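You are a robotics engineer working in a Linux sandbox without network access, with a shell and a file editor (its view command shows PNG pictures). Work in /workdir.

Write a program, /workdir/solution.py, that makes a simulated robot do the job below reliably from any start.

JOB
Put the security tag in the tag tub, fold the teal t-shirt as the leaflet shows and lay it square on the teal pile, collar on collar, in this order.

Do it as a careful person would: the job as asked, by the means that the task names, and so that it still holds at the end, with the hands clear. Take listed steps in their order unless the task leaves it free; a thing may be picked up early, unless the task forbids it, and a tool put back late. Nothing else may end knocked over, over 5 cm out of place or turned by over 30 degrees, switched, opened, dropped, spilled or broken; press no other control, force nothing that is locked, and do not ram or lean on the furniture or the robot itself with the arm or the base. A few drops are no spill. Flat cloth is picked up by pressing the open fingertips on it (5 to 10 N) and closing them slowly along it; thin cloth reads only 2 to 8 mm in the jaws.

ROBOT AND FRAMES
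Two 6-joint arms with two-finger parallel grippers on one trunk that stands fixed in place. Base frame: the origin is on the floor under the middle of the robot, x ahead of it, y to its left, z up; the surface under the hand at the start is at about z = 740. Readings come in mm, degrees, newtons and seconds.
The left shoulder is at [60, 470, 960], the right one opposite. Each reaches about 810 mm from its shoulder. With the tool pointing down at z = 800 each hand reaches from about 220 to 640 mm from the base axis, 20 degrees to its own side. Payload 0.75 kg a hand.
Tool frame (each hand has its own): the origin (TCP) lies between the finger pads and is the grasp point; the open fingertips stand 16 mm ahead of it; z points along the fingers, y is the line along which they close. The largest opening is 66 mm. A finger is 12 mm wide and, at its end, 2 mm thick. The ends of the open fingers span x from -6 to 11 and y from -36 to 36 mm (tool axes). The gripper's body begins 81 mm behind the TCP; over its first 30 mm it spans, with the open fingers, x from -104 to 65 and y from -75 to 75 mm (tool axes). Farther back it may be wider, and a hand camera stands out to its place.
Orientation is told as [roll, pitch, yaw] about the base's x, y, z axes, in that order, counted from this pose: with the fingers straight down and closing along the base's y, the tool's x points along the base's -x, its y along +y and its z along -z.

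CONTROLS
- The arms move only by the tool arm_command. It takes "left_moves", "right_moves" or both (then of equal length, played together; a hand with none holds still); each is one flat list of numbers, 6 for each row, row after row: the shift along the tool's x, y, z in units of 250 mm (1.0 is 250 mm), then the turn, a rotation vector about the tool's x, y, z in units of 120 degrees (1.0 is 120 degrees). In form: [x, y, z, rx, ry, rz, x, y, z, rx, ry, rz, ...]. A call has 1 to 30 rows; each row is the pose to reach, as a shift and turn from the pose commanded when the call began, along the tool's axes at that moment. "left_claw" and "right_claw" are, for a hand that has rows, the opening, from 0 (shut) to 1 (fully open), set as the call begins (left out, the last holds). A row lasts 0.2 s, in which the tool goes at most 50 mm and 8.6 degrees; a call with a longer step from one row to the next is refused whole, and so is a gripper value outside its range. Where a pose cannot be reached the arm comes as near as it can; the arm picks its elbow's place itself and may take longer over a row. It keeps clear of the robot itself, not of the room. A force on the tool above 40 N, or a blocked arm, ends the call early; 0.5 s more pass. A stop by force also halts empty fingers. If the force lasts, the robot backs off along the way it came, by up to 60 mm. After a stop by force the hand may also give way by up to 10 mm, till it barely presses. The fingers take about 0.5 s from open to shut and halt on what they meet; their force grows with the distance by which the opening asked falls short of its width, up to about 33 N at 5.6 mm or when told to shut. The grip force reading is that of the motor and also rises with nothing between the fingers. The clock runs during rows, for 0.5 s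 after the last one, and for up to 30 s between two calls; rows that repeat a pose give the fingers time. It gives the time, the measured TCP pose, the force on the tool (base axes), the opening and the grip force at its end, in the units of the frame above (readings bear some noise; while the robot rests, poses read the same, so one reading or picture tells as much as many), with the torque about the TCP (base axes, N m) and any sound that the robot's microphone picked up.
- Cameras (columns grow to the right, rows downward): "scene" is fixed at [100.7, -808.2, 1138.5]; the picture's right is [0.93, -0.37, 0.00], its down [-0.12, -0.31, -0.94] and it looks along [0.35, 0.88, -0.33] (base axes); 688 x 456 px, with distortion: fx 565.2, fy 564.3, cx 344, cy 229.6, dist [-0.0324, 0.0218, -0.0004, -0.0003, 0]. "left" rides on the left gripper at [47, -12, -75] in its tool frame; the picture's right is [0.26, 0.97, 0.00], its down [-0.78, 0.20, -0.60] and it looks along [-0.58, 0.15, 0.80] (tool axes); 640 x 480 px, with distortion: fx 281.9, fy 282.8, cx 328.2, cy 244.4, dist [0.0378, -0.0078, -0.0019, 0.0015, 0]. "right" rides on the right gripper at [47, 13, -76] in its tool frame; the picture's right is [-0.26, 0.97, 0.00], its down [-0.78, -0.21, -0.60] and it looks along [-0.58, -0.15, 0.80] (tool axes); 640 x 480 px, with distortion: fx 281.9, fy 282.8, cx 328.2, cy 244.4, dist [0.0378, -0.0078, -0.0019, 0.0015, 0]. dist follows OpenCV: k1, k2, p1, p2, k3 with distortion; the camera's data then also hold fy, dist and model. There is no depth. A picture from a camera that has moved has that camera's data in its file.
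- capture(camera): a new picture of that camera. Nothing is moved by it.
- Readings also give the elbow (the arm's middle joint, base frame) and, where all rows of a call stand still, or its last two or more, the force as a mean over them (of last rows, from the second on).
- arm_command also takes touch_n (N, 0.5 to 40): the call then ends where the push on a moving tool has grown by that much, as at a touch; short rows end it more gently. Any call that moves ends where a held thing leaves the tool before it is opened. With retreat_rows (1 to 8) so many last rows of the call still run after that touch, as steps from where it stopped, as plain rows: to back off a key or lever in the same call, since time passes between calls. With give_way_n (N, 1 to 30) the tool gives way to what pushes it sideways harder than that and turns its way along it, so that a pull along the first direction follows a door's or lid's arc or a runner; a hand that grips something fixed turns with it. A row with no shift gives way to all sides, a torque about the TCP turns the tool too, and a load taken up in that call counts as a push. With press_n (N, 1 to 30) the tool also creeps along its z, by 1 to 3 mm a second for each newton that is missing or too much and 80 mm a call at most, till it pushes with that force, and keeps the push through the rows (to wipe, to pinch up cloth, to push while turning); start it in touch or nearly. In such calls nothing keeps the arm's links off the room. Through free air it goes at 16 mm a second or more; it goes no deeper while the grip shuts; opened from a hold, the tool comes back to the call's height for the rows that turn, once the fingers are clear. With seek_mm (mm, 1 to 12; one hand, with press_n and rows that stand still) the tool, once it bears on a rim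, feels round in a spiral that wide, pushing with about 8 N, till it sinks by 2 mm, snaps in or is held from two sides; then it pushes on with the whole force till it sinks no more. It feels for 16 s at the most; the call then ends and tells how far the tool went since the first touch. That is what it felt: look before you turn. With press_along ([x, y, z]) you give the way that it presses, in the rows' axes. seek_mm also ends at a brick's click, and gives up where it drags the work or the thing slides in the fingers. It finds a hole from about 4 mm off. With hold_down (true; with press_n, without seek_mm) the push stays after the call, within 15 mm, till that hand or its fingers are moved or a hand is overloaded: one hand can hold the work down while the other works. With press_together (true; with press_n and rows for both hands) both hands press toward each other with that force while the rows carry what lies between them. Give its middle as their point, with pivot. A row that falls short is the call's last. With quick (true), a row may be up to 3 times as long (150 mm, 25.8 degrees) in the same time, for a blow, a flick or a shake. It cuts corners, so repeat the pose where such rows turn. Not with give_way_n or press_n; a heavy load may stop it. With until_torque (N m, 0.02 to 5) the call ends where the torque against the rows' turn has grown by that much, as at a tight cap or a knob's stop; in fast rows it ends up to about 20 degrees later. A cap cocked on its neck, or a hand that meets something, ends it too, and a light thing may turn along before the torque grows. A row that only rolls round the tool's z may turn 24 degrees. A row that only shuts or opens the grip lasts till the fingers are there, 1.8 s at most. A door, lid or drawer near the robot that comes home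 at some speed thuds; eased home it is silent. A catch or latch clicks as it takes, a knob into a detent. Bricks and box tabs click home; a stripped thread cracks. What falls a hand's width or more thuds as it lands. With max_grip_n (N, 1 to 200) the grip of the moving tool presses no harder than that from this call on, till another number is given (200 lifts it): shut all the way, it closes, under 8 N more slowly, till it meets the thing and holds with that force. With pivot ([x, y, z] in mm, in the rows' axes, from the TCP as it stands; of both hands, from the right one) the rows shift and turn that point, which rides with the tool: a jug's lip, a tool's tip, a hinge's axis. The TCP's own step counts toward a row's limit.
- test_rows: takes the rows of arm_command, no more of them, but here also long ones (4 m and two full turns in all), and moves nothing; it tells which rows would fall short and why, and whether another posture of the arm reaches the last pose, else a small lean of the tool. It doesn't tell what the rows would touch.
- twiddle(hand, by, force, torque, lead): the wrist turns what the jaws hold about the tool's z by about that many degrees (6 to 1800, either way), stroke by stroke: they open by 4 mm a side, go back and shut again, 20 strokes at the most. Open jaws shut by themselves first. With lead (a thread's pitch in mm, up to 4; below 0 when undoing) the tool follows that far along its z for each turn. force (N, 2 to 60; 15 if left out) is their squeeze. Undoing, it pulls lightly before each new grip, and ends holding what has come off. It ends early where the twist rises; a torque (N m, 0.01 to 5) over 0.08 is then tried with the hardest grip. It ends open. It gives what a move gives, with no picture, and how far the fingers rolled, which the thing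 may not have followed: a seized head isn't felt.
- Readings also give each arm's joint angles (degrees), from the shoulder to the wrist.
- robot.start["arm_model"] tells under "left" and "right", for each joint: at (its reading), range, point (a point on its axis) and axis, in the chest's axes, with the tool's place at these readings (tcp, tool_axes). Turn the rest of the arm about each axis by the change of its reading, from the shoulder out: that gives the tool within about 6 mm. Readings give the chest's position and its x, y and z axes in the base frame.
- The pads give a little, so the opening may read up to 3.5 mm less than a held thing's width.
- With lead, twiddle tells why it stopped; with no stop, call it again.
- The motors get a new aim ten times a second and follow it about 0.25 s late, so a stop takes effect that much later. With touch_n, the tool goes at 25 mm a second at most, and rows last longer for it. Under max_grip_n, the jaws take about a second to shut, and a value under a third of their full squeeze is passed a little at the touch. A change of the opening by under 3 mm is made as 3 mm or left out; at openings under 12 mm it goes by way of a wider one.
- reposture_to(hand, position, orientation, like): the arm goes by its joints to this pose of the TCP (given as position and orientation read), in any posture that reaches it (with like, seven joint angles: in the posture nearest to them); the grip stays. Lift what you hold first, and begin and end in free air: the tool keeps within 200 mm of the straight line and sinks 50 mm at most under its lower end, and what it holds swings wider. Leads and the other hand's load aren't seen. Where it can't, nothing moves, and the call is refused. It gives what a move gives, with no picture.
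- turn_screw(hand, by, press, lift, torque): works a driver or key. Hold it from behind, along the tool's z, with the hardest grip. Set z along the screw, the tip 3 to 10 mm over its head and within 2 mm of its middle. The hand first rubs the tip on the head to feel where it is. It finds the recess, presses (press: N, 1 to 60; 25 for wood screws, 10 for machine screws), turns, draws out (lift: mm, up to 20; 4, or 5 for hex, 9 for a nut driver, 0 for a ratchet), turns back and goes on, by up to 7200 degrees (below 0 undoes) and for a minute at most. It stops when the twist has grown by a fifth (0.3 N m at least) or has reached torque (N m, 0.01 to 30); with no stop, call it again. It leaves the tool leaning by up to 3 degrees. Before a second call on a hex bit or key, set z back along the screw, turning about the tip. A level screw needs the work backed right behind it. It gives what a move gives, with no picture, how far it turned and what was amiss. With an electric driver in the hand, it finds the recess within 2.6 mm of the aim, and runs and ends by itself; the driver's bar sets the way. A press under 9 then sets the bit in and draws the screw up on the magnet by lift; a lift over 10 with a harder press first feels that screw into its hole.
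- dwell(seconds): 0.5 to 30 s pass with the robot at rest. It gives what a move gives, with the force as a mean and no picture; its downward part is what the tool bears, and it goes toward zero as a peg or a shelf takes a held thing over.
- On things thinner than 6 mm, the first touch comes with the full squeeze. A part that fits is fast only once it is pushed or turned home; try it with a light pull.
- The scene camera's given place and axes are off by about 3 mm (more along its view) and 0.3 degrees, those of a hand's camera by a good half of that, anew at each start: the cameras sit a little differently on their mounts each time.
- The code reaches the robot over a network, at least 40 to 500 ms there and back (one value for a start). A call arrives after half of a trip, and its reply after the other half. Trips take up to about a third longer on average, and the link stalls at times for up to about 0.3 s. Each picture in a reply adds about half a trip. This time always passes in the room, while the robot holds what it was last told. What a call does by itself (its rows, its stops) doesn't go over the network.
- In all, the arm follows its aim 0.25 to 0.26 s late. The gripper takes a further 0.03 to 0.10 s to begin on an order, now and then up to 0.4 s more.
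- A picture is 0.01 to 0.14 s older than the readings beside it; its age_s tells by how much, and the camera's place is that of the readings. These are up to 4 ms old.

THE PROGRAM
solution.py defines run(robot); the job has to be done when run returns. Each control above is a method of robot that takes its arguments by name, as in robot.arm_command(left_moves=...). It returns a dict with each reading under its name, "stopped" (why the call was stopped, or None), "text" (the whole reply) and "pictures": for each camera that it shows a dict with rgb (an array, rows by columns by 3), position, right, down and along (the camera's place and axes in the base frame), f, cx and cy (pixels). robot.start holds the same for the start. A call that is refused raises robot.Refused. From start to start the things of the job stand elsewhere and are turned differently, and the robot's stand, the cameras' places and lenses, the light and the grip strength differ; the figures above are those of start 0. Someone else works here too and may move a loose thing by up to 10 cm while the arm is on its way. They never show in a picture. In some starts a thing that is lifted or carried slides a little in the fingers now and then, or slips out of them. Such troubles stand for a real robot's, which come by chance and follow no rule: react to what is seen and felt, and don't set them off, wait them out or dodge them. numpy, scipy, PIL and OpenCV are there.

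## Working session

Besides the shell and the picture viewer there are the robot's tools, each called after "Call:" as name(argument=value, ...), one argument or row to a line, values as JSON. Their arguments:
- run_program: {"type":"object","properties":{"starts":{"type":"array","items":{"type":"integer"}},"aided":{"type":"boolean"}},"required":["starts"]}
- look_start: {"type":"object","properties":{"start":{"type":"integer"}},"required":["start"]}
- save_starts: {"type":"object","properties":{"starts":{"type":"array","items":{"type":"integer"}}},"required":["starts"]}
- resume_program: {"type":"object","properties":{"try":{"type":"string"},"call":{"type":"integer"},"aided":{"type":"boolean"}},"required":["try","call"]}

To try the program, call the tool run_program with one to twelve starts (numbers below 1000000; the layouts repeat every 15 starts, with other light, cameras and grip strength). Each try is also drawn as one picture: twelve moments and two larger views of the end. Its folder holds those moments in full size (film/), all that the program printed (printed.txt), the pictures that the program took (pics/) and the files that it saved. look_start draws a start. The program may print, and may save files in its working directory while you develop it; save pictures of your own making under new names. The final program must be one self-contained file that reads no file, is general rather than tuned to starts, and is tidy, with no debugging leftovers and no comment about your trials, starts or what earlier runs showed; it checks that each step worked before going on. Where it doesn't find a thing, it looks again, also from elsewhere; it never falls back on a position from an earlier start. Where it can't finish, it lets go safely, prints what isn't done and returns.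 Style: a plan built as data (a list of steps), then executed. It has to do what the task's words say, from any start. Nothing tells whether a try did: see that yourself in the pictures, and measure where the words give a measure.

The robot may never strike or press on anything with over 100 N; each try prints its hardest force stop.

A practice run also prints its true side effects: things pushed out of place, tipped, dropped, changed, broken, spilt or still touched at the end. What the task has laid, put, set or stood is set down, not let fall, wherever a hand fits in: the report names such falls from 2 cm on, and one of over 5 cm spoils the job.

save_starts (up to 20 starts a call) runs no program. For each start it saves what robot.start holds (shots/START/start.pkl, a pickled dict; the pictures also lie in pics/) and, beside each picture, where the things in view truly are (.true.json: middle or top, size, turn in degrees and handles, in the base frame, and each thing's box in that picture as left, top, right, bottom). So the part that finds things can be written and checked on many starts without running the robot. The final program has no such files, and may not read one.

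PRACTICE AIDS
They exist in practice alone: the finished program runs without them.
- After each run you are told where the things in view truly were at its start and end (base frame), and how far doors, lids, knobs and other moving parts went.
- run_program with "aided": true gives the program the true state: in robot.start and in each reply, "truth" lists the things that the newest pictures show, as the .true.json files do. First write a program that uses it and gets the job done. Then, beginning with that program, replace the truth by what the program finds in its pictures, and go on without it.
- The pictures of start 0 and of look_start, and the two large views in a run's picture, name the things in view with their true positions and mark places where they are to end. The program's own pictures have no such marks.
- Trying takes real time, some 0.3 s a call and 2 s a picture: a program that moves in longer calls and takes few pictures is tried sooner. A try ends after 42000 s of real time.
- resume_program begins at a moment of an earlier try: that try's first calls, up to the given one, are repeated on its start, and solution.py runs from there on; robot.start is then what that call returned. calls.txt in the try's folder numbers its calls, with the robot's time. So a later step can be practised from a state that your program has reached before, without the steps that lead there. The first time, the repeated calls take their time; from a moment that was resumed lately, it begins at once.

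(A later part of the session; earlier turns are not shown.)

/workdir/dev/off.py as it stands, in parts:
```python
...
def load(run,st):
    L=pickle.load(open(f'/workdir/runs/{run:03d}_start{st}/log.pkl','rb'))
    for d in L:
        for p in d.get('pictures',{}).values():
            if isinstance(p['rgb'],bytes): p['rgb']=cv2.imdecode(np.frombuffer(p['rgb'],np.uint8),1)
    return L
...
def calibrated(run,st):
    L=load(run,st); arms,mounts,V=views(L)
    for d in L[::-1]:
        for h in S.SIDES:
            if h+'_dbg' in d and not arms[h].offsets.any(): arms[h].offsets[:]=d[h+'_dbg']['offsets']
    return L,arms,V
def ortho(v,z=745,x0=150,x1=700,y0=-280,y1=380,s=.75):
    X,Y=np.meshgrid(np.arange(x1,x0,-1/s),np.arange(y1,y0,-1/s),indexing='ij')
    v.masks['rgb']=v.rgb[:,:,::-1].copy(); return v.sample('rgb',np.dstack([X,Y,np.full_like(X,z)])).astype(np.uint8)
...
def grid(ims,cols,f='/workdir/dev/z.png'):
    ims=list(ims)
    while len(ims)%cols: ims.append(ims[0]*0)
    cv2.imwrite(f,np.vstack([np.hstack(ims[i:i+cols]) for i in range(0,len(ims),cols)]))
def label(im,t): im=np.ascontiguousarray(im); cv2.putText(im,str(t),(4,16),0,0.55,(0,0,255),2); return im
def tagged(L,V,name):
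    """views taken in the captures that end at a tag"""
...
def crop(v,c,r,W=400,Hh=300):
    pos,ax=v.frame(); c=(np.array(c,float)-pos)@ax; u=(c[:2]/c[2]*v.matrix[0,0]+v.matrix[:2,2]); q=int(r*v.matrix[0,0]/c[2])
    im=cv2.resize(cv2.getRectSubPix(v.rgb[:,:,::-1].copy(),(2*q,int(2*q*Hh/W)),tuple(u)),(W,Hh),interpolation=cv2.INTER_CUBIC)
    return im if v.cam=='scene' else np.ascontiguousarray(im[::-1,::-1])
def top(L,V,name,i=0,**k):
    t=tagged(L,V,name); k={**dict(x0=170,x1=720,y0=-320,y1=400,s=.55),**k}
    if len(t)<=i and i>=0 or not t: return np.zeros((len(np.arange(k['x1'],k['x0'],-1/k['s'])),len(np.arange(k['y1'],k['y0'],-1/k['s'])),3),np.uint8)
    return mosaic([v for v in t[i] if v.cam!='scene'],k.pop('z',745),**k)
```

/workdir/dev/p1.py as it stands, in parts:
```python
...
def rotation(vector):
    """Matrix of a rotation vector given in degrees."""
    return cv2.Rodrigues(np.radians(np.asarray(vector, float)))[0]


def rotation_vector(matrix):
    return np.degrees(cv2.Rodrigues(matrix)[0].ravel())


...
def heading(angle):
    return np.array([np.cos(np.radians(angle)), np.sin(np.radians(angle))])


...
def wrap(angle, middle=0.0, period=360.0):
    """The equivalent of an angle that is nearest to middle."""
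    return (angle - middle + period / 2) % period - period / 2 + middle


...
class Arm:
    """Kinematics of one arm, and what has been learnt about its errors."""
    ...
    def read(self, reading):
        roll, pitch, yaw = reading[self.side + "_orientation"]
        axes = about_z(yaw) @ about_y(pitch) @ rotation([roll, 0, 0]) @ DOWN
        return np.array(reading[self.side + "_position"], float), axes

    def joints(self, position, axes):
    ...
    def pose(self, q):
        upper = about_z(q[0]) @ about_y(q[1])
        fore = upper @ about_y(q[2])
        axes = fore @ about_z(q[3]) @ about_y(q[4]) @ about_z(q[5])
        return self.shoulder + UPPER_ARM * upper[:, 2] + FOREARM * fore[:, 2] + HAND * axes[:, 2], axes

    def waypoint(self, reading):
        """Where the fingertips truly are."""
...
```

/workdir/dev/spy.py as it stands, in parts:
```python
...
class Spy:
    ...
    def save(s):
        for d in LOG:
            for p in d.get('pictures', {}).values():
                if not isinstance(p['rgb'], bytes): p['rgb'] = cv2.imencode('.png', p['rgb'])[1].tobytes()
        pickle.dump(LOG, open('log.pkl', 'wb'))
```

View /workdir/dev/z.png

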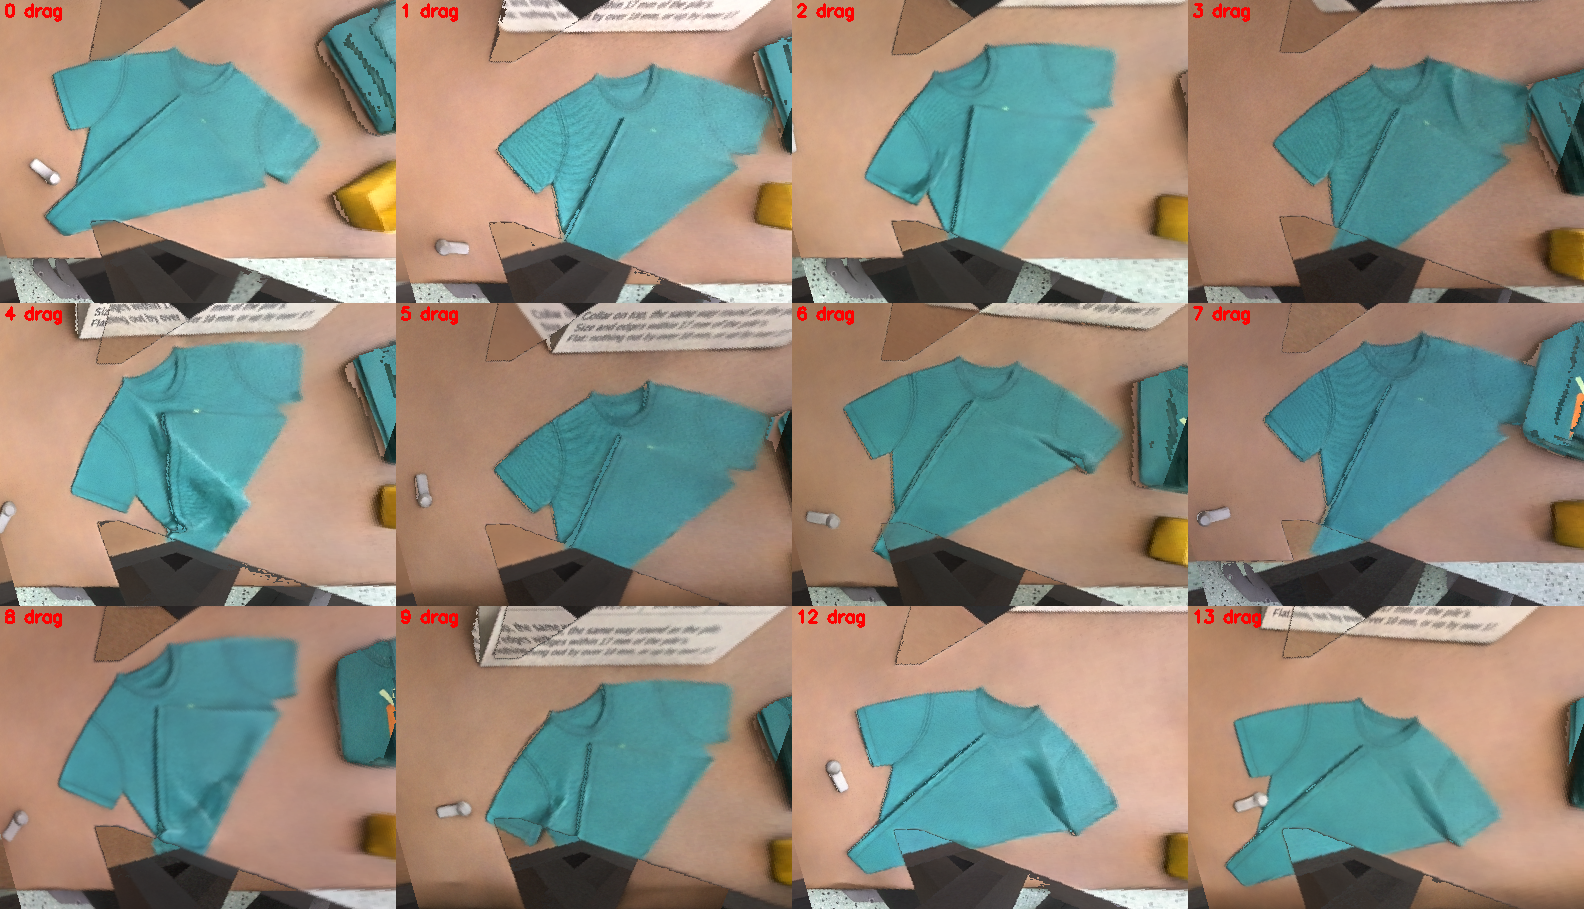

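```bash
cd /workdir/dev; cat > q4.py <<'E'
from off import *
ims=[]
for st in (0,1,3,5,7,8,9,12,13):
    L,arms,V=calibrated(8,st)
    b=tagged(L,V,'before left')[0][0]; l=tagged(L,V,'lifted')[0]; h=tagged(L,V,'held')[0][0]; f=tagged(L,V,'folded')[0][0]
    def tip(v):
        d=[d for d in L if 'left_position' in d and d.get('n',0)<v.n][-1]; return arms['left'].waypoint(d)[:3]
    ims+=[label(crop(b,tip(b),45,260,170),st),crop(l[0],tip(l[0])-[0,0,15],50,260,170),crop(l[1],tip(l[1])-[0,0,10],110,260,170),crop(h,tip(h),70,260,170),
      cv2.resize(ortho(f,750,x0=tip(f)[0]-100,x1=tip(f)[0]+96,y0=tip(f)[1]-150,y1=tip(f)[1]+150,s=1),(260,170))]
    t=top(L,V,'ov push',x0=tip(f)[0]-130,x1=tip(f)[0]+131,y0=tip(f)[1]-250,y1=tip(f)[1]+150,s=1); ims.append(cv2.resize(t,(260,170)))
grid(ims,6)
E
python q4.py
```

```text
(no output)
```

View /workdir/dev/z.png

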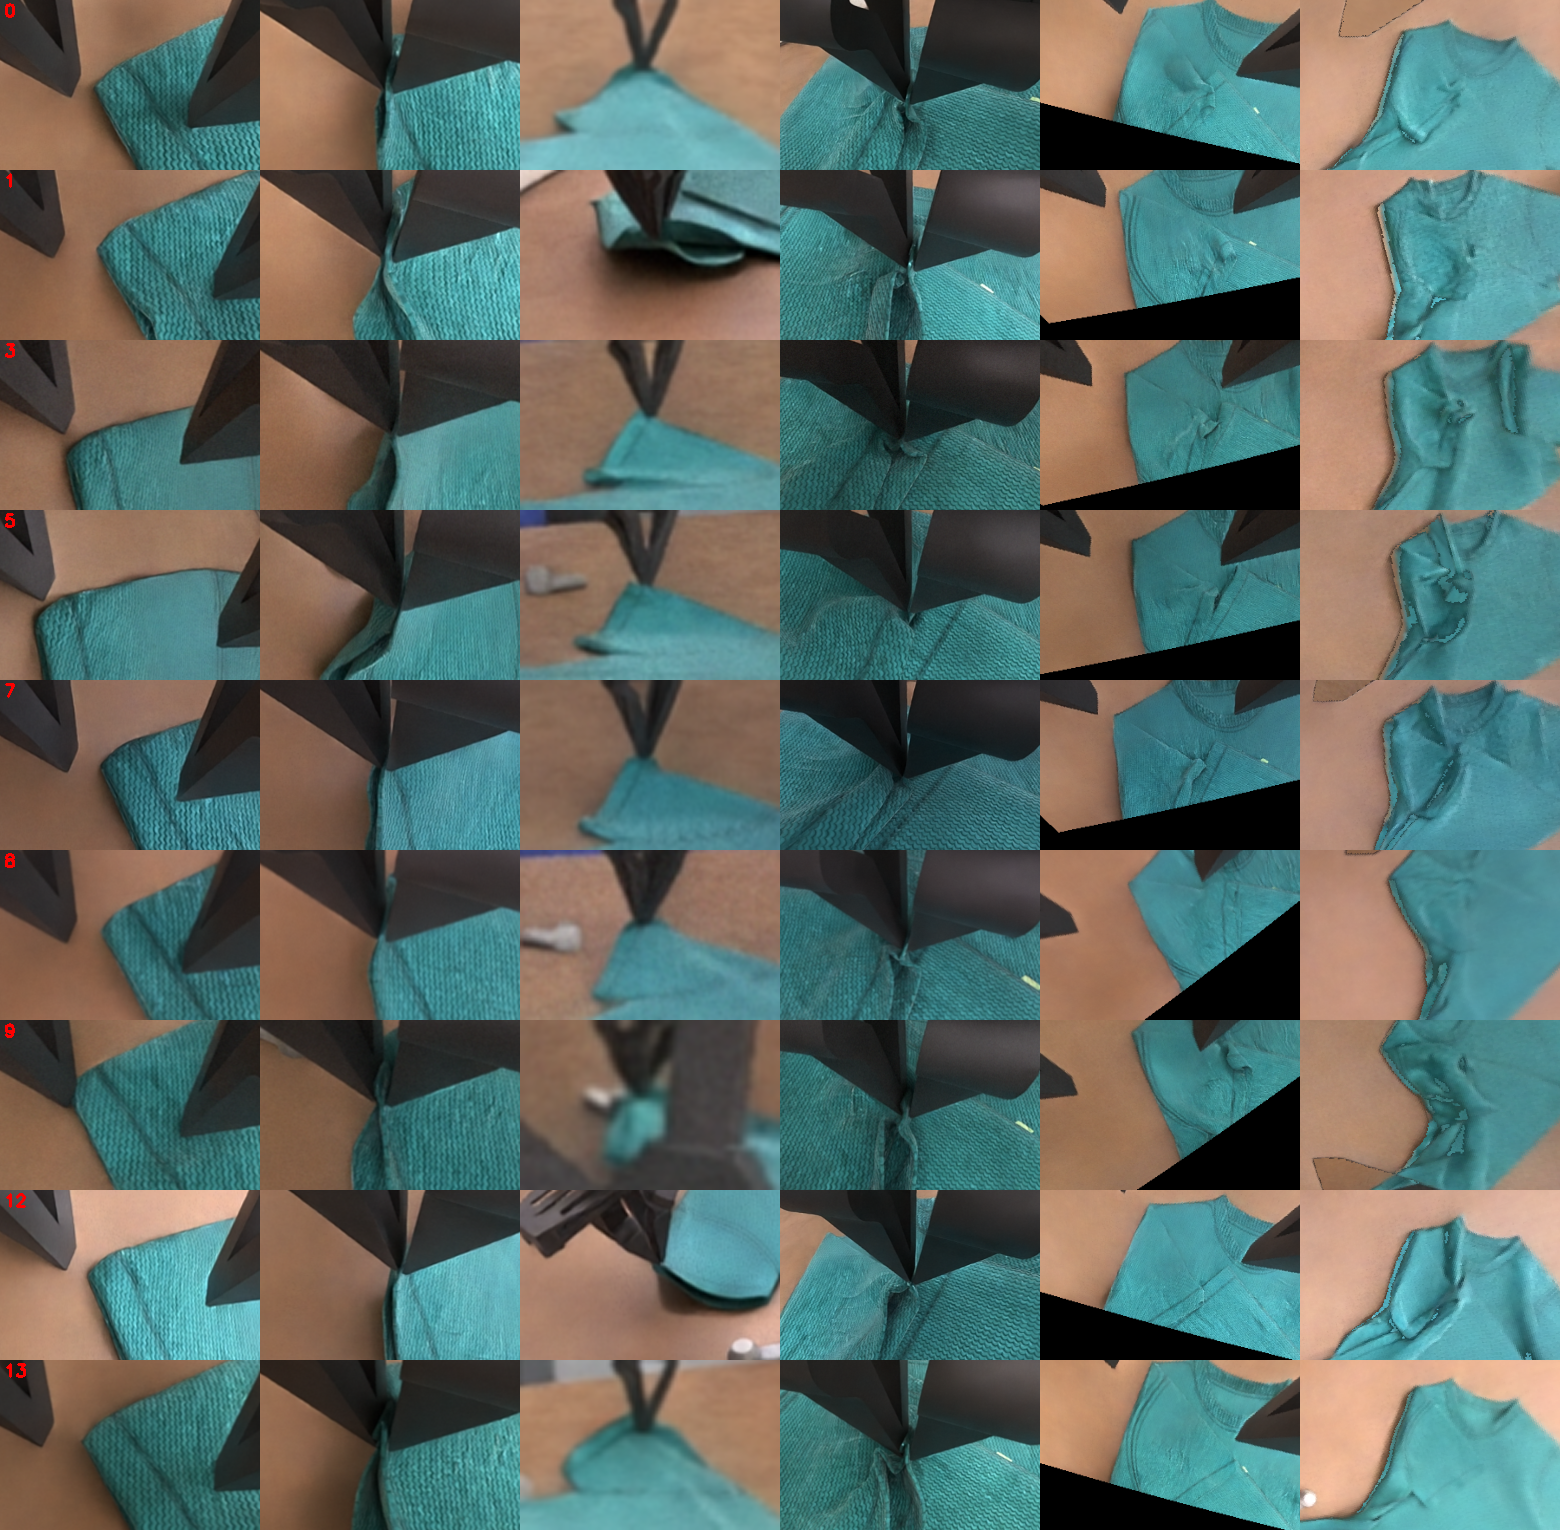

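```bash
cd /workdir/dev; cat > q4.py <<'E'
from off import *
ims=[]
for st in (0,1,3,4,6,7,8,9,12,13):
    L,arms,V=calibrated(8,st)
    b=tagged(L,V,'before right')[0][0]; l=tagged(L,V,'lifted edge')[0]; h=tagged(L,V,'high edge')[0]
    def tip(v):
        d=[d for d in L if 'left_position' in d and d.get('n',0)<v.n][-1]; return arms['right'].waypoint(d)[:3]
    ims+=[label(crop(b,tip(b),50,260,150),st),crop(l[0],tip(l[0])-[0,0,15],70,260,150),crop(l[1],tip(l[1])-[0,0,10],130,260,150),crop(h[0],tip(h[0])-[0,0,70],190,260,150),crop(h[1],tip(h[1])-[0,0,70],190,260,150)]
    t=top(L,V,'ov edge',x0=tip(b)[0]-130,x1=tip(b)[0]+131,y0=tip(b)[1]-200,y1=tip(b)[1]+250,s=1); ims.append(cv2.resize(t,(260,150)))
grid(ims,6)
E
python q4.py; grep -B6 TROUBLE ../runs/008_start{2,4,5}/notes.txt | cut -c20-220
```

```text
notes.txt-   trace [518.6  43.8  26.7] 245
notes.txt- 19 t=23.6 w=190 l n=11 at=[401.2 273.8 862.5 -10.    0.9  -0.3] miss=[-1.   0.5 -2.5] F=[1.7 0.3 4. ] g=65.9 gf=0.1 
notes.txt- 20 capture {'camera': 'left'}
notes.txt- 21 t=25.6 w=194 l n=6 at=[403.  260.7 771.6  16.9   6.4 -19.5] miss=[-0.4  1.8 -3. ] F=[ 1.6 -2.   4.4] g=36.0 gf=0.0 
notes.txt- 22 t=26.8 w=195 l n=3 at=[401.5 262.3 748.1  16.9   5.8 -19.5] miss=[ 0.8 -0.2 -9.5] F=[-16.3   9.5  32.2] g=36.5 gf=1.8 
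notes.txt- 23 t=27.7 w=196 l n=3 at=[401.3 262.3 748.1  17.3   5.4 -19.4] miss=[  5.  -13.6  -9.6] F=[ 3.1 -0.1  4.6] g=36.2 gf=0.8 stopped in row 2 (left hand): the force on the tool passed its limit 
notes.txt:TROUBLE a move ended early: stopped in row 2 (left hand): the force on the tool passed its limit at 45 N (the readings are from after the stop); the commanded pose is now the measured one

notes.txt-#### ov push
notes.txt-   trace [518.3  43.8  26.7] 251
notes.txt- 29 t=35.0 w=210 l n=7 at=[376.  261.4 860.1 -90.4   0.4 -44.7] miss=[ 2.3 -4.4 -0.2] F=[ 1.9 -1.2  3.9] g=65.9 gf=0.1 
notes.txt- 30 t=37.4 w=212 r n=9 at=[399.2 -65.6 763.2 142.5  12.1  15.6] miss=[5.  0.3 5.3] F=[0.5 0.9 2.8] g=36.0 gf=0.0 
notes.txt- 31 t=38.4 w=219 r n=2 at=[398.3 -65.6 746.5 142.8  11.6  15.5] miss=[ 6.  0. -8.] F=[-18.3 -18.5  25.7] g=37.4 gf=5.2 
notes.txt- 32 t=39.4 w=232 r n=3 at=[401.  -62.3 746.7 142.7  11.5  15.6] miss=[11.7  8.  -8.1] F=[ 6.8  9.2 -1.9] g=35.5 gf=0.0 stopped in row 2 (right hand): the force on the tool passed its limit at
notes.txt:TROUBLE a move ended early: stopped in row 2 (right hand): the force on the tool passed its limit at 44 N (the readings are from after the stop); the commanded pose is now the measured one

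notes.txt- [ 30.8  -1.1]]
notes.txt-   trace [528.5  62.7  35.8] 203
notes.txt- 19 t=23.6 w=171 l n=11 at=[373.4 276.5 860.  -10.2  -0.4  -0.2] miss=[ 2.1 -1.6  0. ] F=[1.9 0.4 3.5] g=66.0 gf=0.1 
notes.txt- 20 capture {'camera': 'left'}
notes.txt- 21 t=25.9 w=175 l n=7 at=[380.5 256.4 775.9  24.8  12.2 -27.6] miss=[ 2.   2.8 -0.8] F=[ 2.  -2.1  3.8] g=49.9 gf=0.0 
notes.txt- 22 t=27.2 w=176 l n=3 at=[382.5 260.3 756.8  24.9  13.1 -28.2] miss=[ -0.2  -1.1 -15.5] F=[-5.9  2.5  4.1] g=49.4 gf=0.0 stopped in row 3 (left hand): the force on the tool passed its limit 
notes.txt:TROUBLE a move ended early: stopped in row 3 (left hand): the force on the tool passed its limit at 64 N (the readings are from after the stop); the commanded pose is now the measured one

notes.txt-    SHIRT [[246.0, 134.0, 745.0], [494.0, -47.0, 753.0], [521.0, -290.0, 743.0], [467.0, -33.0, 768.0]] neck [572.0, -54.0, 742.0] top 787.0 open 0.59
notes.txt-#### ov push
notes.txt-   trace [470.5 -60.5   6.2] 149
notes.txt- 47 t=73.3 w=470 l n=8 at=[292.7 195.4 865.2 -90.5   0.2 -45.5] miss=[ 0.6  3.9 -5.1] F=[2.2 0.4 4.4] g=65.9 gf=0.1 
notes.txt- 48 t=76.0 w=472 r n=9 at=[ 330.3 -120.4  780.5  120.2   26.5   15.9] miss=[-2.3 -1.6 -5.2] F=[1.7 0.1 2.7] g=50.0 gf=0.0 
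notes.txt- 49 t=77.8 w=481 r n=3 at=[ 328.6 -121.   753.5  120.5   26.5   15.4] miss=[ -1.2  -1.8 -12.7] F=[-0.6 -0.4  2.6] g=49.6 gf=0.1 stopped in row 3 (right hand): the force on the tool passed its
notes.txt:TROUBLE a move ended early: stopped in row 3 (right hand): the force on the tool passed its limit at 46 N (the readings are from after the stop); the commanded pose is now the measured one
```

View /workdir/dev/z.png

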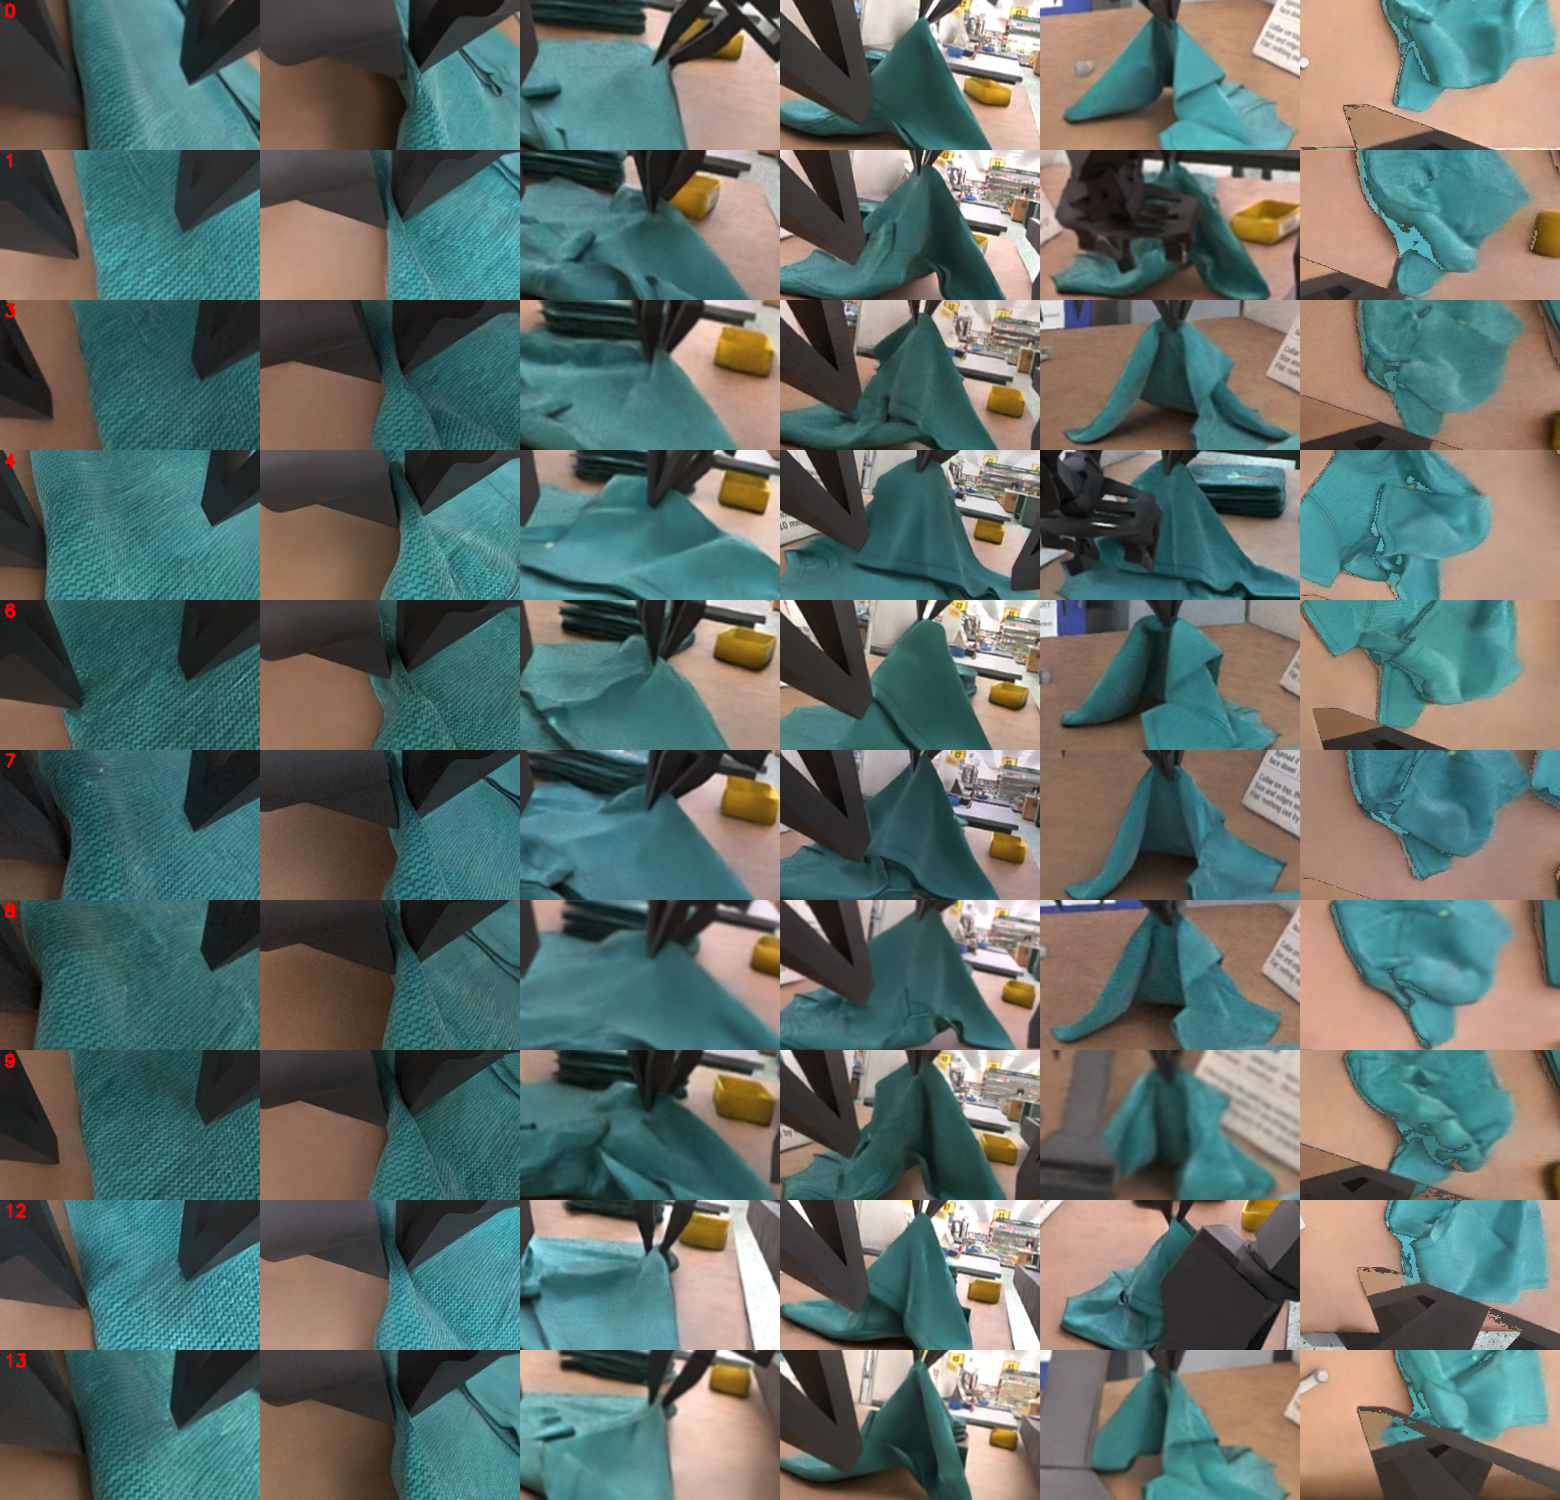

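```bash
cd /workdir/dev; cat > k1.py <<'E'
from off import *
D=[]
for f in glob.glob('/workdir/runs/00[78]_start*/log.pkl'):
    L=pickle.load(open(f,'rb')); arms={h:S.Arm(h,L[0]) for h in S.SIDES}
    for d in L:
        for h in S.SIDES:
            if h+'_dbg' in d and not d['stopped']:
                a=arms[h]; g=d[h+'_dbg']; p,R=a.pose(g['angles']+S.JOINT_FRICTION*g['play']); qc=a.joints(p+g['trim'][:3],S.rotation(g['trim'][3:])@R)
                q=a.joints(*a.read(d)); p0,R0=a.pose(q); J=[]
                for e in np.eye(6):
                    p1,R1=a.pose(q+e*.01); J.append(np.r_[(p1-p0)/1000,np.radians(S.rotation_vector(R1@R0.T))]/np.radians(.01))
                w=np.r_[d[h+'_ft_force'],d[h+'_wrist_torque']]
                if q[4]>25: D.append(np.r_[S.wrap(qc-q),-np.array(J)@w,w[:3],q,g['aim'][2]-a.waypoint(d)[2],g['play']])
D=np.array(D); print(len(D)); np.save('k1.npy',D)
np.set_printoptions(precision=3)
for i in range(6):
    X=np.c_[D[:,i],np.ones(len(D))]; c=np.linalg.lstsq(X,D[:,6+i],rcond=None)[0]; r=D[:,6+i]-X@c
    print(i,'Nm/deg',c,'Nm/rad',c[0]*57.3,'rms',r.std(),'of',D[:,6+i].std())
E
python k1.py
```

```text
1172
0 Nm/deg [0.761 0.013] Nm/rad 43.6333620772977 rms 0.42184620311999776 of 0.5163980742716531
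1 Nm/deg [1.649 0.513] Nm/rad 94.4855938408314 rms 2.097331758274563 of 2.7420310236997874
2 Nm/deg [ 0.881 -0.675] Nm/rad 50.45720183602237 rms 2.185751748089006 of 2.352182603792742
3 Nm/deg [ 0.029 -0.025] Nm/rad 1.6459153681707528 rms 0.20995705345567137 of 0.21135932203663185
4 Nm/deg [ 0.361 -0.454] Nm/rad 20.706434300344725 rms 1.6770003005067486 of 1.7120466824115568
5 Nm/deg [ 0.06  -0.005] Nm/rad 3.4215204249658977 rms 0.09442477749242868 of 0.10149779938328414
```

```bash
cd /workdir/dev; sed -i "s/w=np.r_\[d\[h+'_ft_force'\],d\[h+'_wrist_torque'\]\]/w=np.r_[d[h+'_ft_force'],0,0,0]/" k1.py; python k1.py; cat > k2.py <<'E'
import numpy as np; np.set_printoptions(precision=1,suppress=True,linewidth=200)
D=np.load('k1.npy'); F=D[:,12:15]; m=(F[:,2]>7)
i=np.argsort(-F[:,2])[:200:5]
for d in D[i]: print('dq',d[:6],'tau',d[6:12],'F',d[12:15],'q',d[15:21].round(),d[21].round(1))
E
python k2.py
```

```text
1172
0 Nm/deg [0.83  0.005] Nm/rad 47.563123922774466 rms 0.45597204692092064 of 0.5597520507523147
1 Nm/deg [1.708 0.542] Nm/rad 97.86413855797345 rms 2.1691032071955325 of 2.837613771467785
2 Nm/deg [ 0.917 -0.653] Nm/rad 52.54424429158266 rms 2.217380111449025 of 2.3949524904255113
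3 Nm/deg [ 0.037 -0.022] Nm/rad 2.116487920172537 rms 0.19326345086271698 of 0.19577455141658767
4 Nm/deg [ 0.323 -0.439] Nm/rad 18.493310636129713 rms 1.6744532535864856 of 1.7025084513809865
5 Nm/deg [-0. -0.] Nm/rad -1.3256174513228259e-12 rms 7.598066313328294e-13 of 7.599435035957809e-13
dq [-0.1  2.7  0.6  0.5 -1.6 -0.5] tau [-0.4  9.8  0.8 -0.2 -2.2  0. ] F [-8.9  6.8 34.9] q [-33.  36. 110.   3.  33. -34.] -12.0
dq [-0.1  2.6  0.4  0.7 -0.8 -0.3] tau [-0.6  9.2  0.5 -0.2 -1.9  0. ] F [-9.3  7.8 30.7] q [-32.  38. 106.  -1.  31. -28.] -14.9
dq [-0.   2.5  0.2  0.6 -1.3 -0.8] tau [ 0.   8.4  0.   0.  -2.1  0. ] F [-10.4   6.4  28.8] q [-32.  38. 106.  -1.  32. -25.] -12.1
dq [ 0.4  2.6  0.5  0.5 -0.6 -0.1] tau [ 0.6  9.4  1.9  0.1 -1.4  0. ] F [-7.6  3.  28.2] q [-32.  41. 101.   2.  36. -33.] -14.2
dq [ 0.5  2.2  0.3  0.7 -0.9 -0.2] tau [ 0.7  8.2  1.3  0.3 -1.6  0. ] F [-7.5  2.5 26. ] q [-31.  39. 104.  -4.  37. -25.] -10.5
dq [ 0.   2.2  0.6  0.3 -0.5 -0.4] tau [-0.   8.9  3.6 -0.  -0.1  0. ] F [-2.2  1.5 24.7] q [-32.  39. 105.  -0.  31. -26.] -12.5
dq [-1.7  1.6 -1.1  0.1 -1.9 -0.1] tau [-1.4  6.1 -5.2 -1.  -5.2  0. ] F [-26.7  15.1  23.9] q [-16.  53.  78. -31.  47.   3.] -13.5
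dq [-0.1  1.9  0.1  0.3 -1.7 -0.1] tau [-0.3  6.8 -2.7 -0.1 -4.3  0. ] F [ -9.8 -18.8  22.9] q [65. 54. 73. -1. 54. 13.] -11.1
dq [-0.5  1.9  0.7  0.6 -0.6 -0.5] tau [ 0.   7.4  1.9  0.  -0.8  0. ] F [-4.7  2.9 22.1] q [-31.  39. 105.  -1.  32. -24.] -9.9
dq [-3.2  1.5 -0.4 -0.3 -0.9  0.2] tau [-4.8  6.1 -1.6 -0.7 -1.5  0. ] F [-9.9 19.4 20.7] q [-16.  49. 101. -79.  46.  53.] -0.7
dq [-0.   0.8  0.1  0.7 -2.4  0.7] tau [ 0.7  5.4 -3.2 -0.1 -5.6  0. ] F [-23.2   7.7  19.6] q [ -9.  65.  56. -34.  74.  32.] -19.5
dq [ 0.1  1.5  0.3  0.3 -1.3 -0.1] tau [ 0.4  6.7 -0.2  0.1 -2.3  0. ] F [ -5.1 -11.6  18.8] q [62. 54. 74.  1. 50.  6.] -11.1
dq [-0.2  1.8  0.5 -0.1 -0.6 -0.2] tau [-0.3  6.5  0.2 -0.1 -2.1  0. ] F [-7.1 -8.  18. ] q [ 51.  53.  76.   1.  50. -83.] -10.5
dq [ 0.1  1.4  0.8 -0.4 -1.5  0.5] tau [ 0.   7.   0.7 -0.  -2.4  0. ] F [-9.9  7.  17. ] q [-36.  66.  48.   2.  66.  72.] -7.9
dq [ 0.2  1.3  0.   0.5 -1.3 -0.1] tau [ 0.8  4.5 -2.4  0.2 -3.2  0. ] F [ -5.8 -15.5  16. ] q [64. 54. 74.  1. 50. 10.] -7.9
dq [-0.5 -0.5 -0.1  0.5  0.1  0.1] tau [-0.7  2.   4.5 -0.2  4.2  0. ] F [ 4.2 15.  15.3] q [ 71.  24.  24.  -4. 102.  10.] 2.1
dq [-0.3  1.4  0.3 -0.5 -0.9  0.3] tau [-0.1  5.3 -0.3 -0.  -2.5  0. ] F [-11.1  -5.   14.4] q [  25.   63.   54.   -1.   63. -131.] -7.7
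dq [ 0.8  1.   1.5  0.5 -1.3 -0. ] tau [ 0.6  5.3 -0.2  0.2 -2.5  0. ] F [-12.2   3.1  14. ] q [-20.  67.  47.   2.  66.  11.] -9.2
dq [ 0.3  0.8 -0.1  0.6 -1.4  0.5] tau [ 1.5  3.  -3.1 -0.2 -4.3  0. ] F [-17.8   2.6  13.7] q [ -3.  65.  62. -44.  73.  34.] -1.9
dq [-0.6  1.1  0.5  0.6 -0.8 -0.7] tau [-1.4  4.7 -0.  -0.5 -1.8  0. ] F [-5.3  7.2 13.1] q [-34.  56.  70.  -1.  56. -44.] -3.5
dq [ 0.4  0.3 -1.1  0.1  0.4  0.9] tau [0.5 1.4 3.8 0.1 3.6 0. ] F [ 6.  12.5 12.7] q [ 68.  23.  27.   2. 105.   8.] -2.5
dq [ 0.1  0.6  1.5  0.2 -1.3 -0.2] tau [-0.2  3.9 -0.7 -0.1 -3.   0. ] F [-13.6   8.9  11.8] q [-33.  77.  27.   3.  70.  -7.] -4.8
dq [ 0.2  0.8  1.6  0.2 -1.7 -0.2] tau [ 1.2  4.7  0.8  0.4 -1.8  0. ] F [-8.1  4.3 11. ] q [-41.  77.  26.  -1.  77. -15.] -5.9
dq [-0.1  0.7  1.1 -0.5 -0.9  0.2] tau [ 0.5  5.3  2.   0.1 -0.6  0. ] F [-2.2 -2.  10.6] q [  23.   66.   49.    1.   65. -135.] -7.7
dq [-0.   0.4  0.5  0.5 -1.6  0.6] tau [ 0.9  2.1 -3.  -0.  -3.6  0. ] F [ -5.9 -18.3  10.2] q [ 74.  67.  48. -22.  59.  -4.] -9.8
dq [ 0.1  0.6  1.2 -0.2 -1.3  0.2] tau [-0.1  2.4 -1.9 -0.  -3.5  0. ] F [-10.5 -14.8  10.1] q [55. 77. 27.  0. 74.  7.] -10.5
dq [ 0.3  1.   0.6 -0.5 -0.7  0.4] tau [ 0.6  4.6  1.4  0.2 -0.6  0. ] F [-1.2 -3.2 10. ] q [51. 60. 61.  2. 59.  5.] -5.3
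dq [ 0.   0.3  1.2 -0.1 -1.3  0.2] tau [-0.1  2.  -2.5 -0.  -3.6  0. ] F [-13.9  11.7   9.8] q [-39.  73.  35.  -0.  71. -14.] -4.8
dq [-0.9 -0.8  0.7  0.6 -0.6  0.3] tau [0.2 1.  2.7 0.1 2.7 0. ] F [3.9 9.4 9.4] q [ 71.  24.  24.  -2. 102.  -8.] 0.7
dq [-0.4  0.5  0.7  0.4 -0.6 -0.7] tau [-0.1  4.9  3.   0.1  0.4  0. ] F [ 2.  -0.5  9.2] q [-20.  53.  75.  -5.  51. -31.] -4.1
dq [-0.2  0.2  1.8  0.1 -0.8 -0.4] tau [-0.1  4.1  1.  -0.  -1.   0. ] F [-3.  -4.   8.9] q [ 56.  71.  39.  -1.  69. -54.] -10.8
dq [-0.2  0.8  0.9 -0.7 -0.7  0.4] tau [-0.4  6.   4.1 -0.3  1.1  0. ] F [ 5.1 -3.1  8.4] q [-40.  72.  37.   4.  74. -24.] -3.6
dq [ 0.   0.   1.6 -1.  -1.3  1.1] tau [ 1.5  1.6 -2.   0.2 -2.7  0. ] F [-14.4 -11.6   8.1] q [  35.   77.   31.  -16.   46. -145.] -7.4
dq [-0.5 -0.3  2.8  0.2 -1.9 -0.7] tau [-0.4  4.2  1.6 -0.1 -0.5  0. ] F [-2.1  3.   7.9] q [-46.  77.  27.   1.  67. -23.] -7.7
dq [-0.2  0.2  1.7 -0.  -0.8 -0.2] tau [-0.4  4.7  2.4 -0.2  0.2  0. ] F [0.  0.8 7.6] q [-45.  76.  28.   4.  64. -22.] -6.7
dq [ 0.1  0.5  0.6 -0.1 -0.   0.1] tau [ 0.5  1.9  0.9  0.2 -0.   0. ] F [-1.  -1.6  7. ] q [-37.  28. 126.  -2.  27.  55.] 2.4
dq [-0.1  0.   1.4 -0.5 -0.8  0.5] tau [ 0.5  1.4 -1.5  0.  -2.2  0. ] F [-11.3  -8.7   6.5] q [  40.   77.   32.  -24.   50. -128.] -8.6
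dq [-0.4  0.4  0.4 -0.3 -0.8 -0.1] tau [-1.   0.8 -2.7 -0.3 -2.7  0. ] F [-7.5 11.7  6.3] q [-50.  66.  48.  -0.  63.  32.] -1.8
dq [-0.2  0.5  0.6  0.4 -0.2 -0.3] tau [-0.3  2.7  3.  -0.1  0.9  0. ] F [ 4.7 -0.7  6.2] q [-21.  29. 125.   4.  26.  19.] 0.7
dq [ 0.  -0.8  0.1 -0.3  0.3 -0.2] tau [-0.6  0.8  3.8 -0.3  2.9  0. ] F [10.6  9.8  5.9] q [ 38.  28.  52.   0. 101. -43.] 2.7
```

```bash
cd /workdir/dev; cat > q5.py <<'E'
from off import *
for st in (0,1,3,5,6,7,8,9,12,13):
    L,arms,V=calibrated(8,st); out=[]
    def at(name):
        i=[i for i,d in enumerate(L) if name in d.get('tags',[])][0]; d=[d for d in L[:i] if 'left_position' in d][-1]
        T=[t for t in L[i]['truth'] if 'own_corners' in t]
        return arms['left'].waypoint(d),(np.array(T[0]['own_corners'][3]) if T else np.full(3,np.nan))
    w,c=at('before left'); dd=S.heading(w[3]-90); F=np.array([[*dd,0],[-dd[1],dd[0],0],[0,0,1]])
    out.append(F@(c-w[:3]))
    for n in('lifted','held'):
        w,c=at(n); out.append(F@(c-w[:3]))
    _,c=at('folded'); out.append(F@(c-w[:3])); print(st,*[o.round() for o in out],'z',w[2].round(),c[2])
E
python q5.py; python - <<'E'
import json,glob
for st in range(15):
    s=set()
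    for f in glob.glob(f'/workdir/shots/{st}/pics/*.true.json')+glob.glob(f'/workdir/runs/*_start{st}/pics/*.true.json'):
        for t in json.load(open(f))['things']:
            if 'leaflet' in t['name']: s.add((tuple(t['centre']),tuple(t['size']),t['yaw']))
    print(st,list(s)[:1])
E
```

```text
0 [-10.   5.  -5.] [-2.  7. -2.] [-1.  6. -0.] [ 1. -9. -2.] z 764.0 762.0
1 [-8.  6.  0.] [-0.  6. -0.] [-0.  6. -0.] [16. -5. -8.] z 770.0 762.0
3 [ -6.   1. -15.] [-1.  2. -4.] [-3.  4. -6.] [-4. -3. -7.] z 754.0 747.0
5 [-15.   0. -22.] [-1. -1. -7.] [ 1.  1. -6.] [ 7.  1. -3.] z 752.0 749.0
6 [ -2.   4. -14.] [-32.  11. -38.] [-208.  -30.  -27.] [-208.  -30.  -27.] z 769.0 742.0
7 [-0. 11. -6.] [-1.  9. -4.] [-0.  9.  0.] [-1. -0.  1.] z 752.0 753.0
8 [-8. 10.  0.] [-3. 10.  3.] [-1. 11.  3.] [41. 19.  6.] z 752.0 758.0
9 [-21.   8.  -3.] [-7.  7. -6.] [-10.   7.  -3.] [34.  9. 11.] z 752.0 763.0
12 [ -6.   2. -14.] [-2. -2. -8.] [-3. -1. -1.] [ -4. -18.  -2.] z 763.0 761.0
13 [-13.  11.   1.] [-3.  9.  4.] [-3.  9.  4.] [31. 14.  3.] z 755.0 758.0
0 []
1 [((762.0, -4.0, 873.0), (420.0, 193.0, 265.0), -89.0)]
2 []
3 []
4 []
5 [((738.0, -92.0, 873.0), (420.0, 193.0, 265.0), -89.0)]
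6 []
7 []
8 []
9 []
10 []
11 []
12 []
13 [((766.0, 49.0, 873.0), (420.0, 193.0, 265.0), -94.0)]
14 [((742.0, 157.0, 873.0), (420.0, 193.0, 265.0), -97.0)]
```

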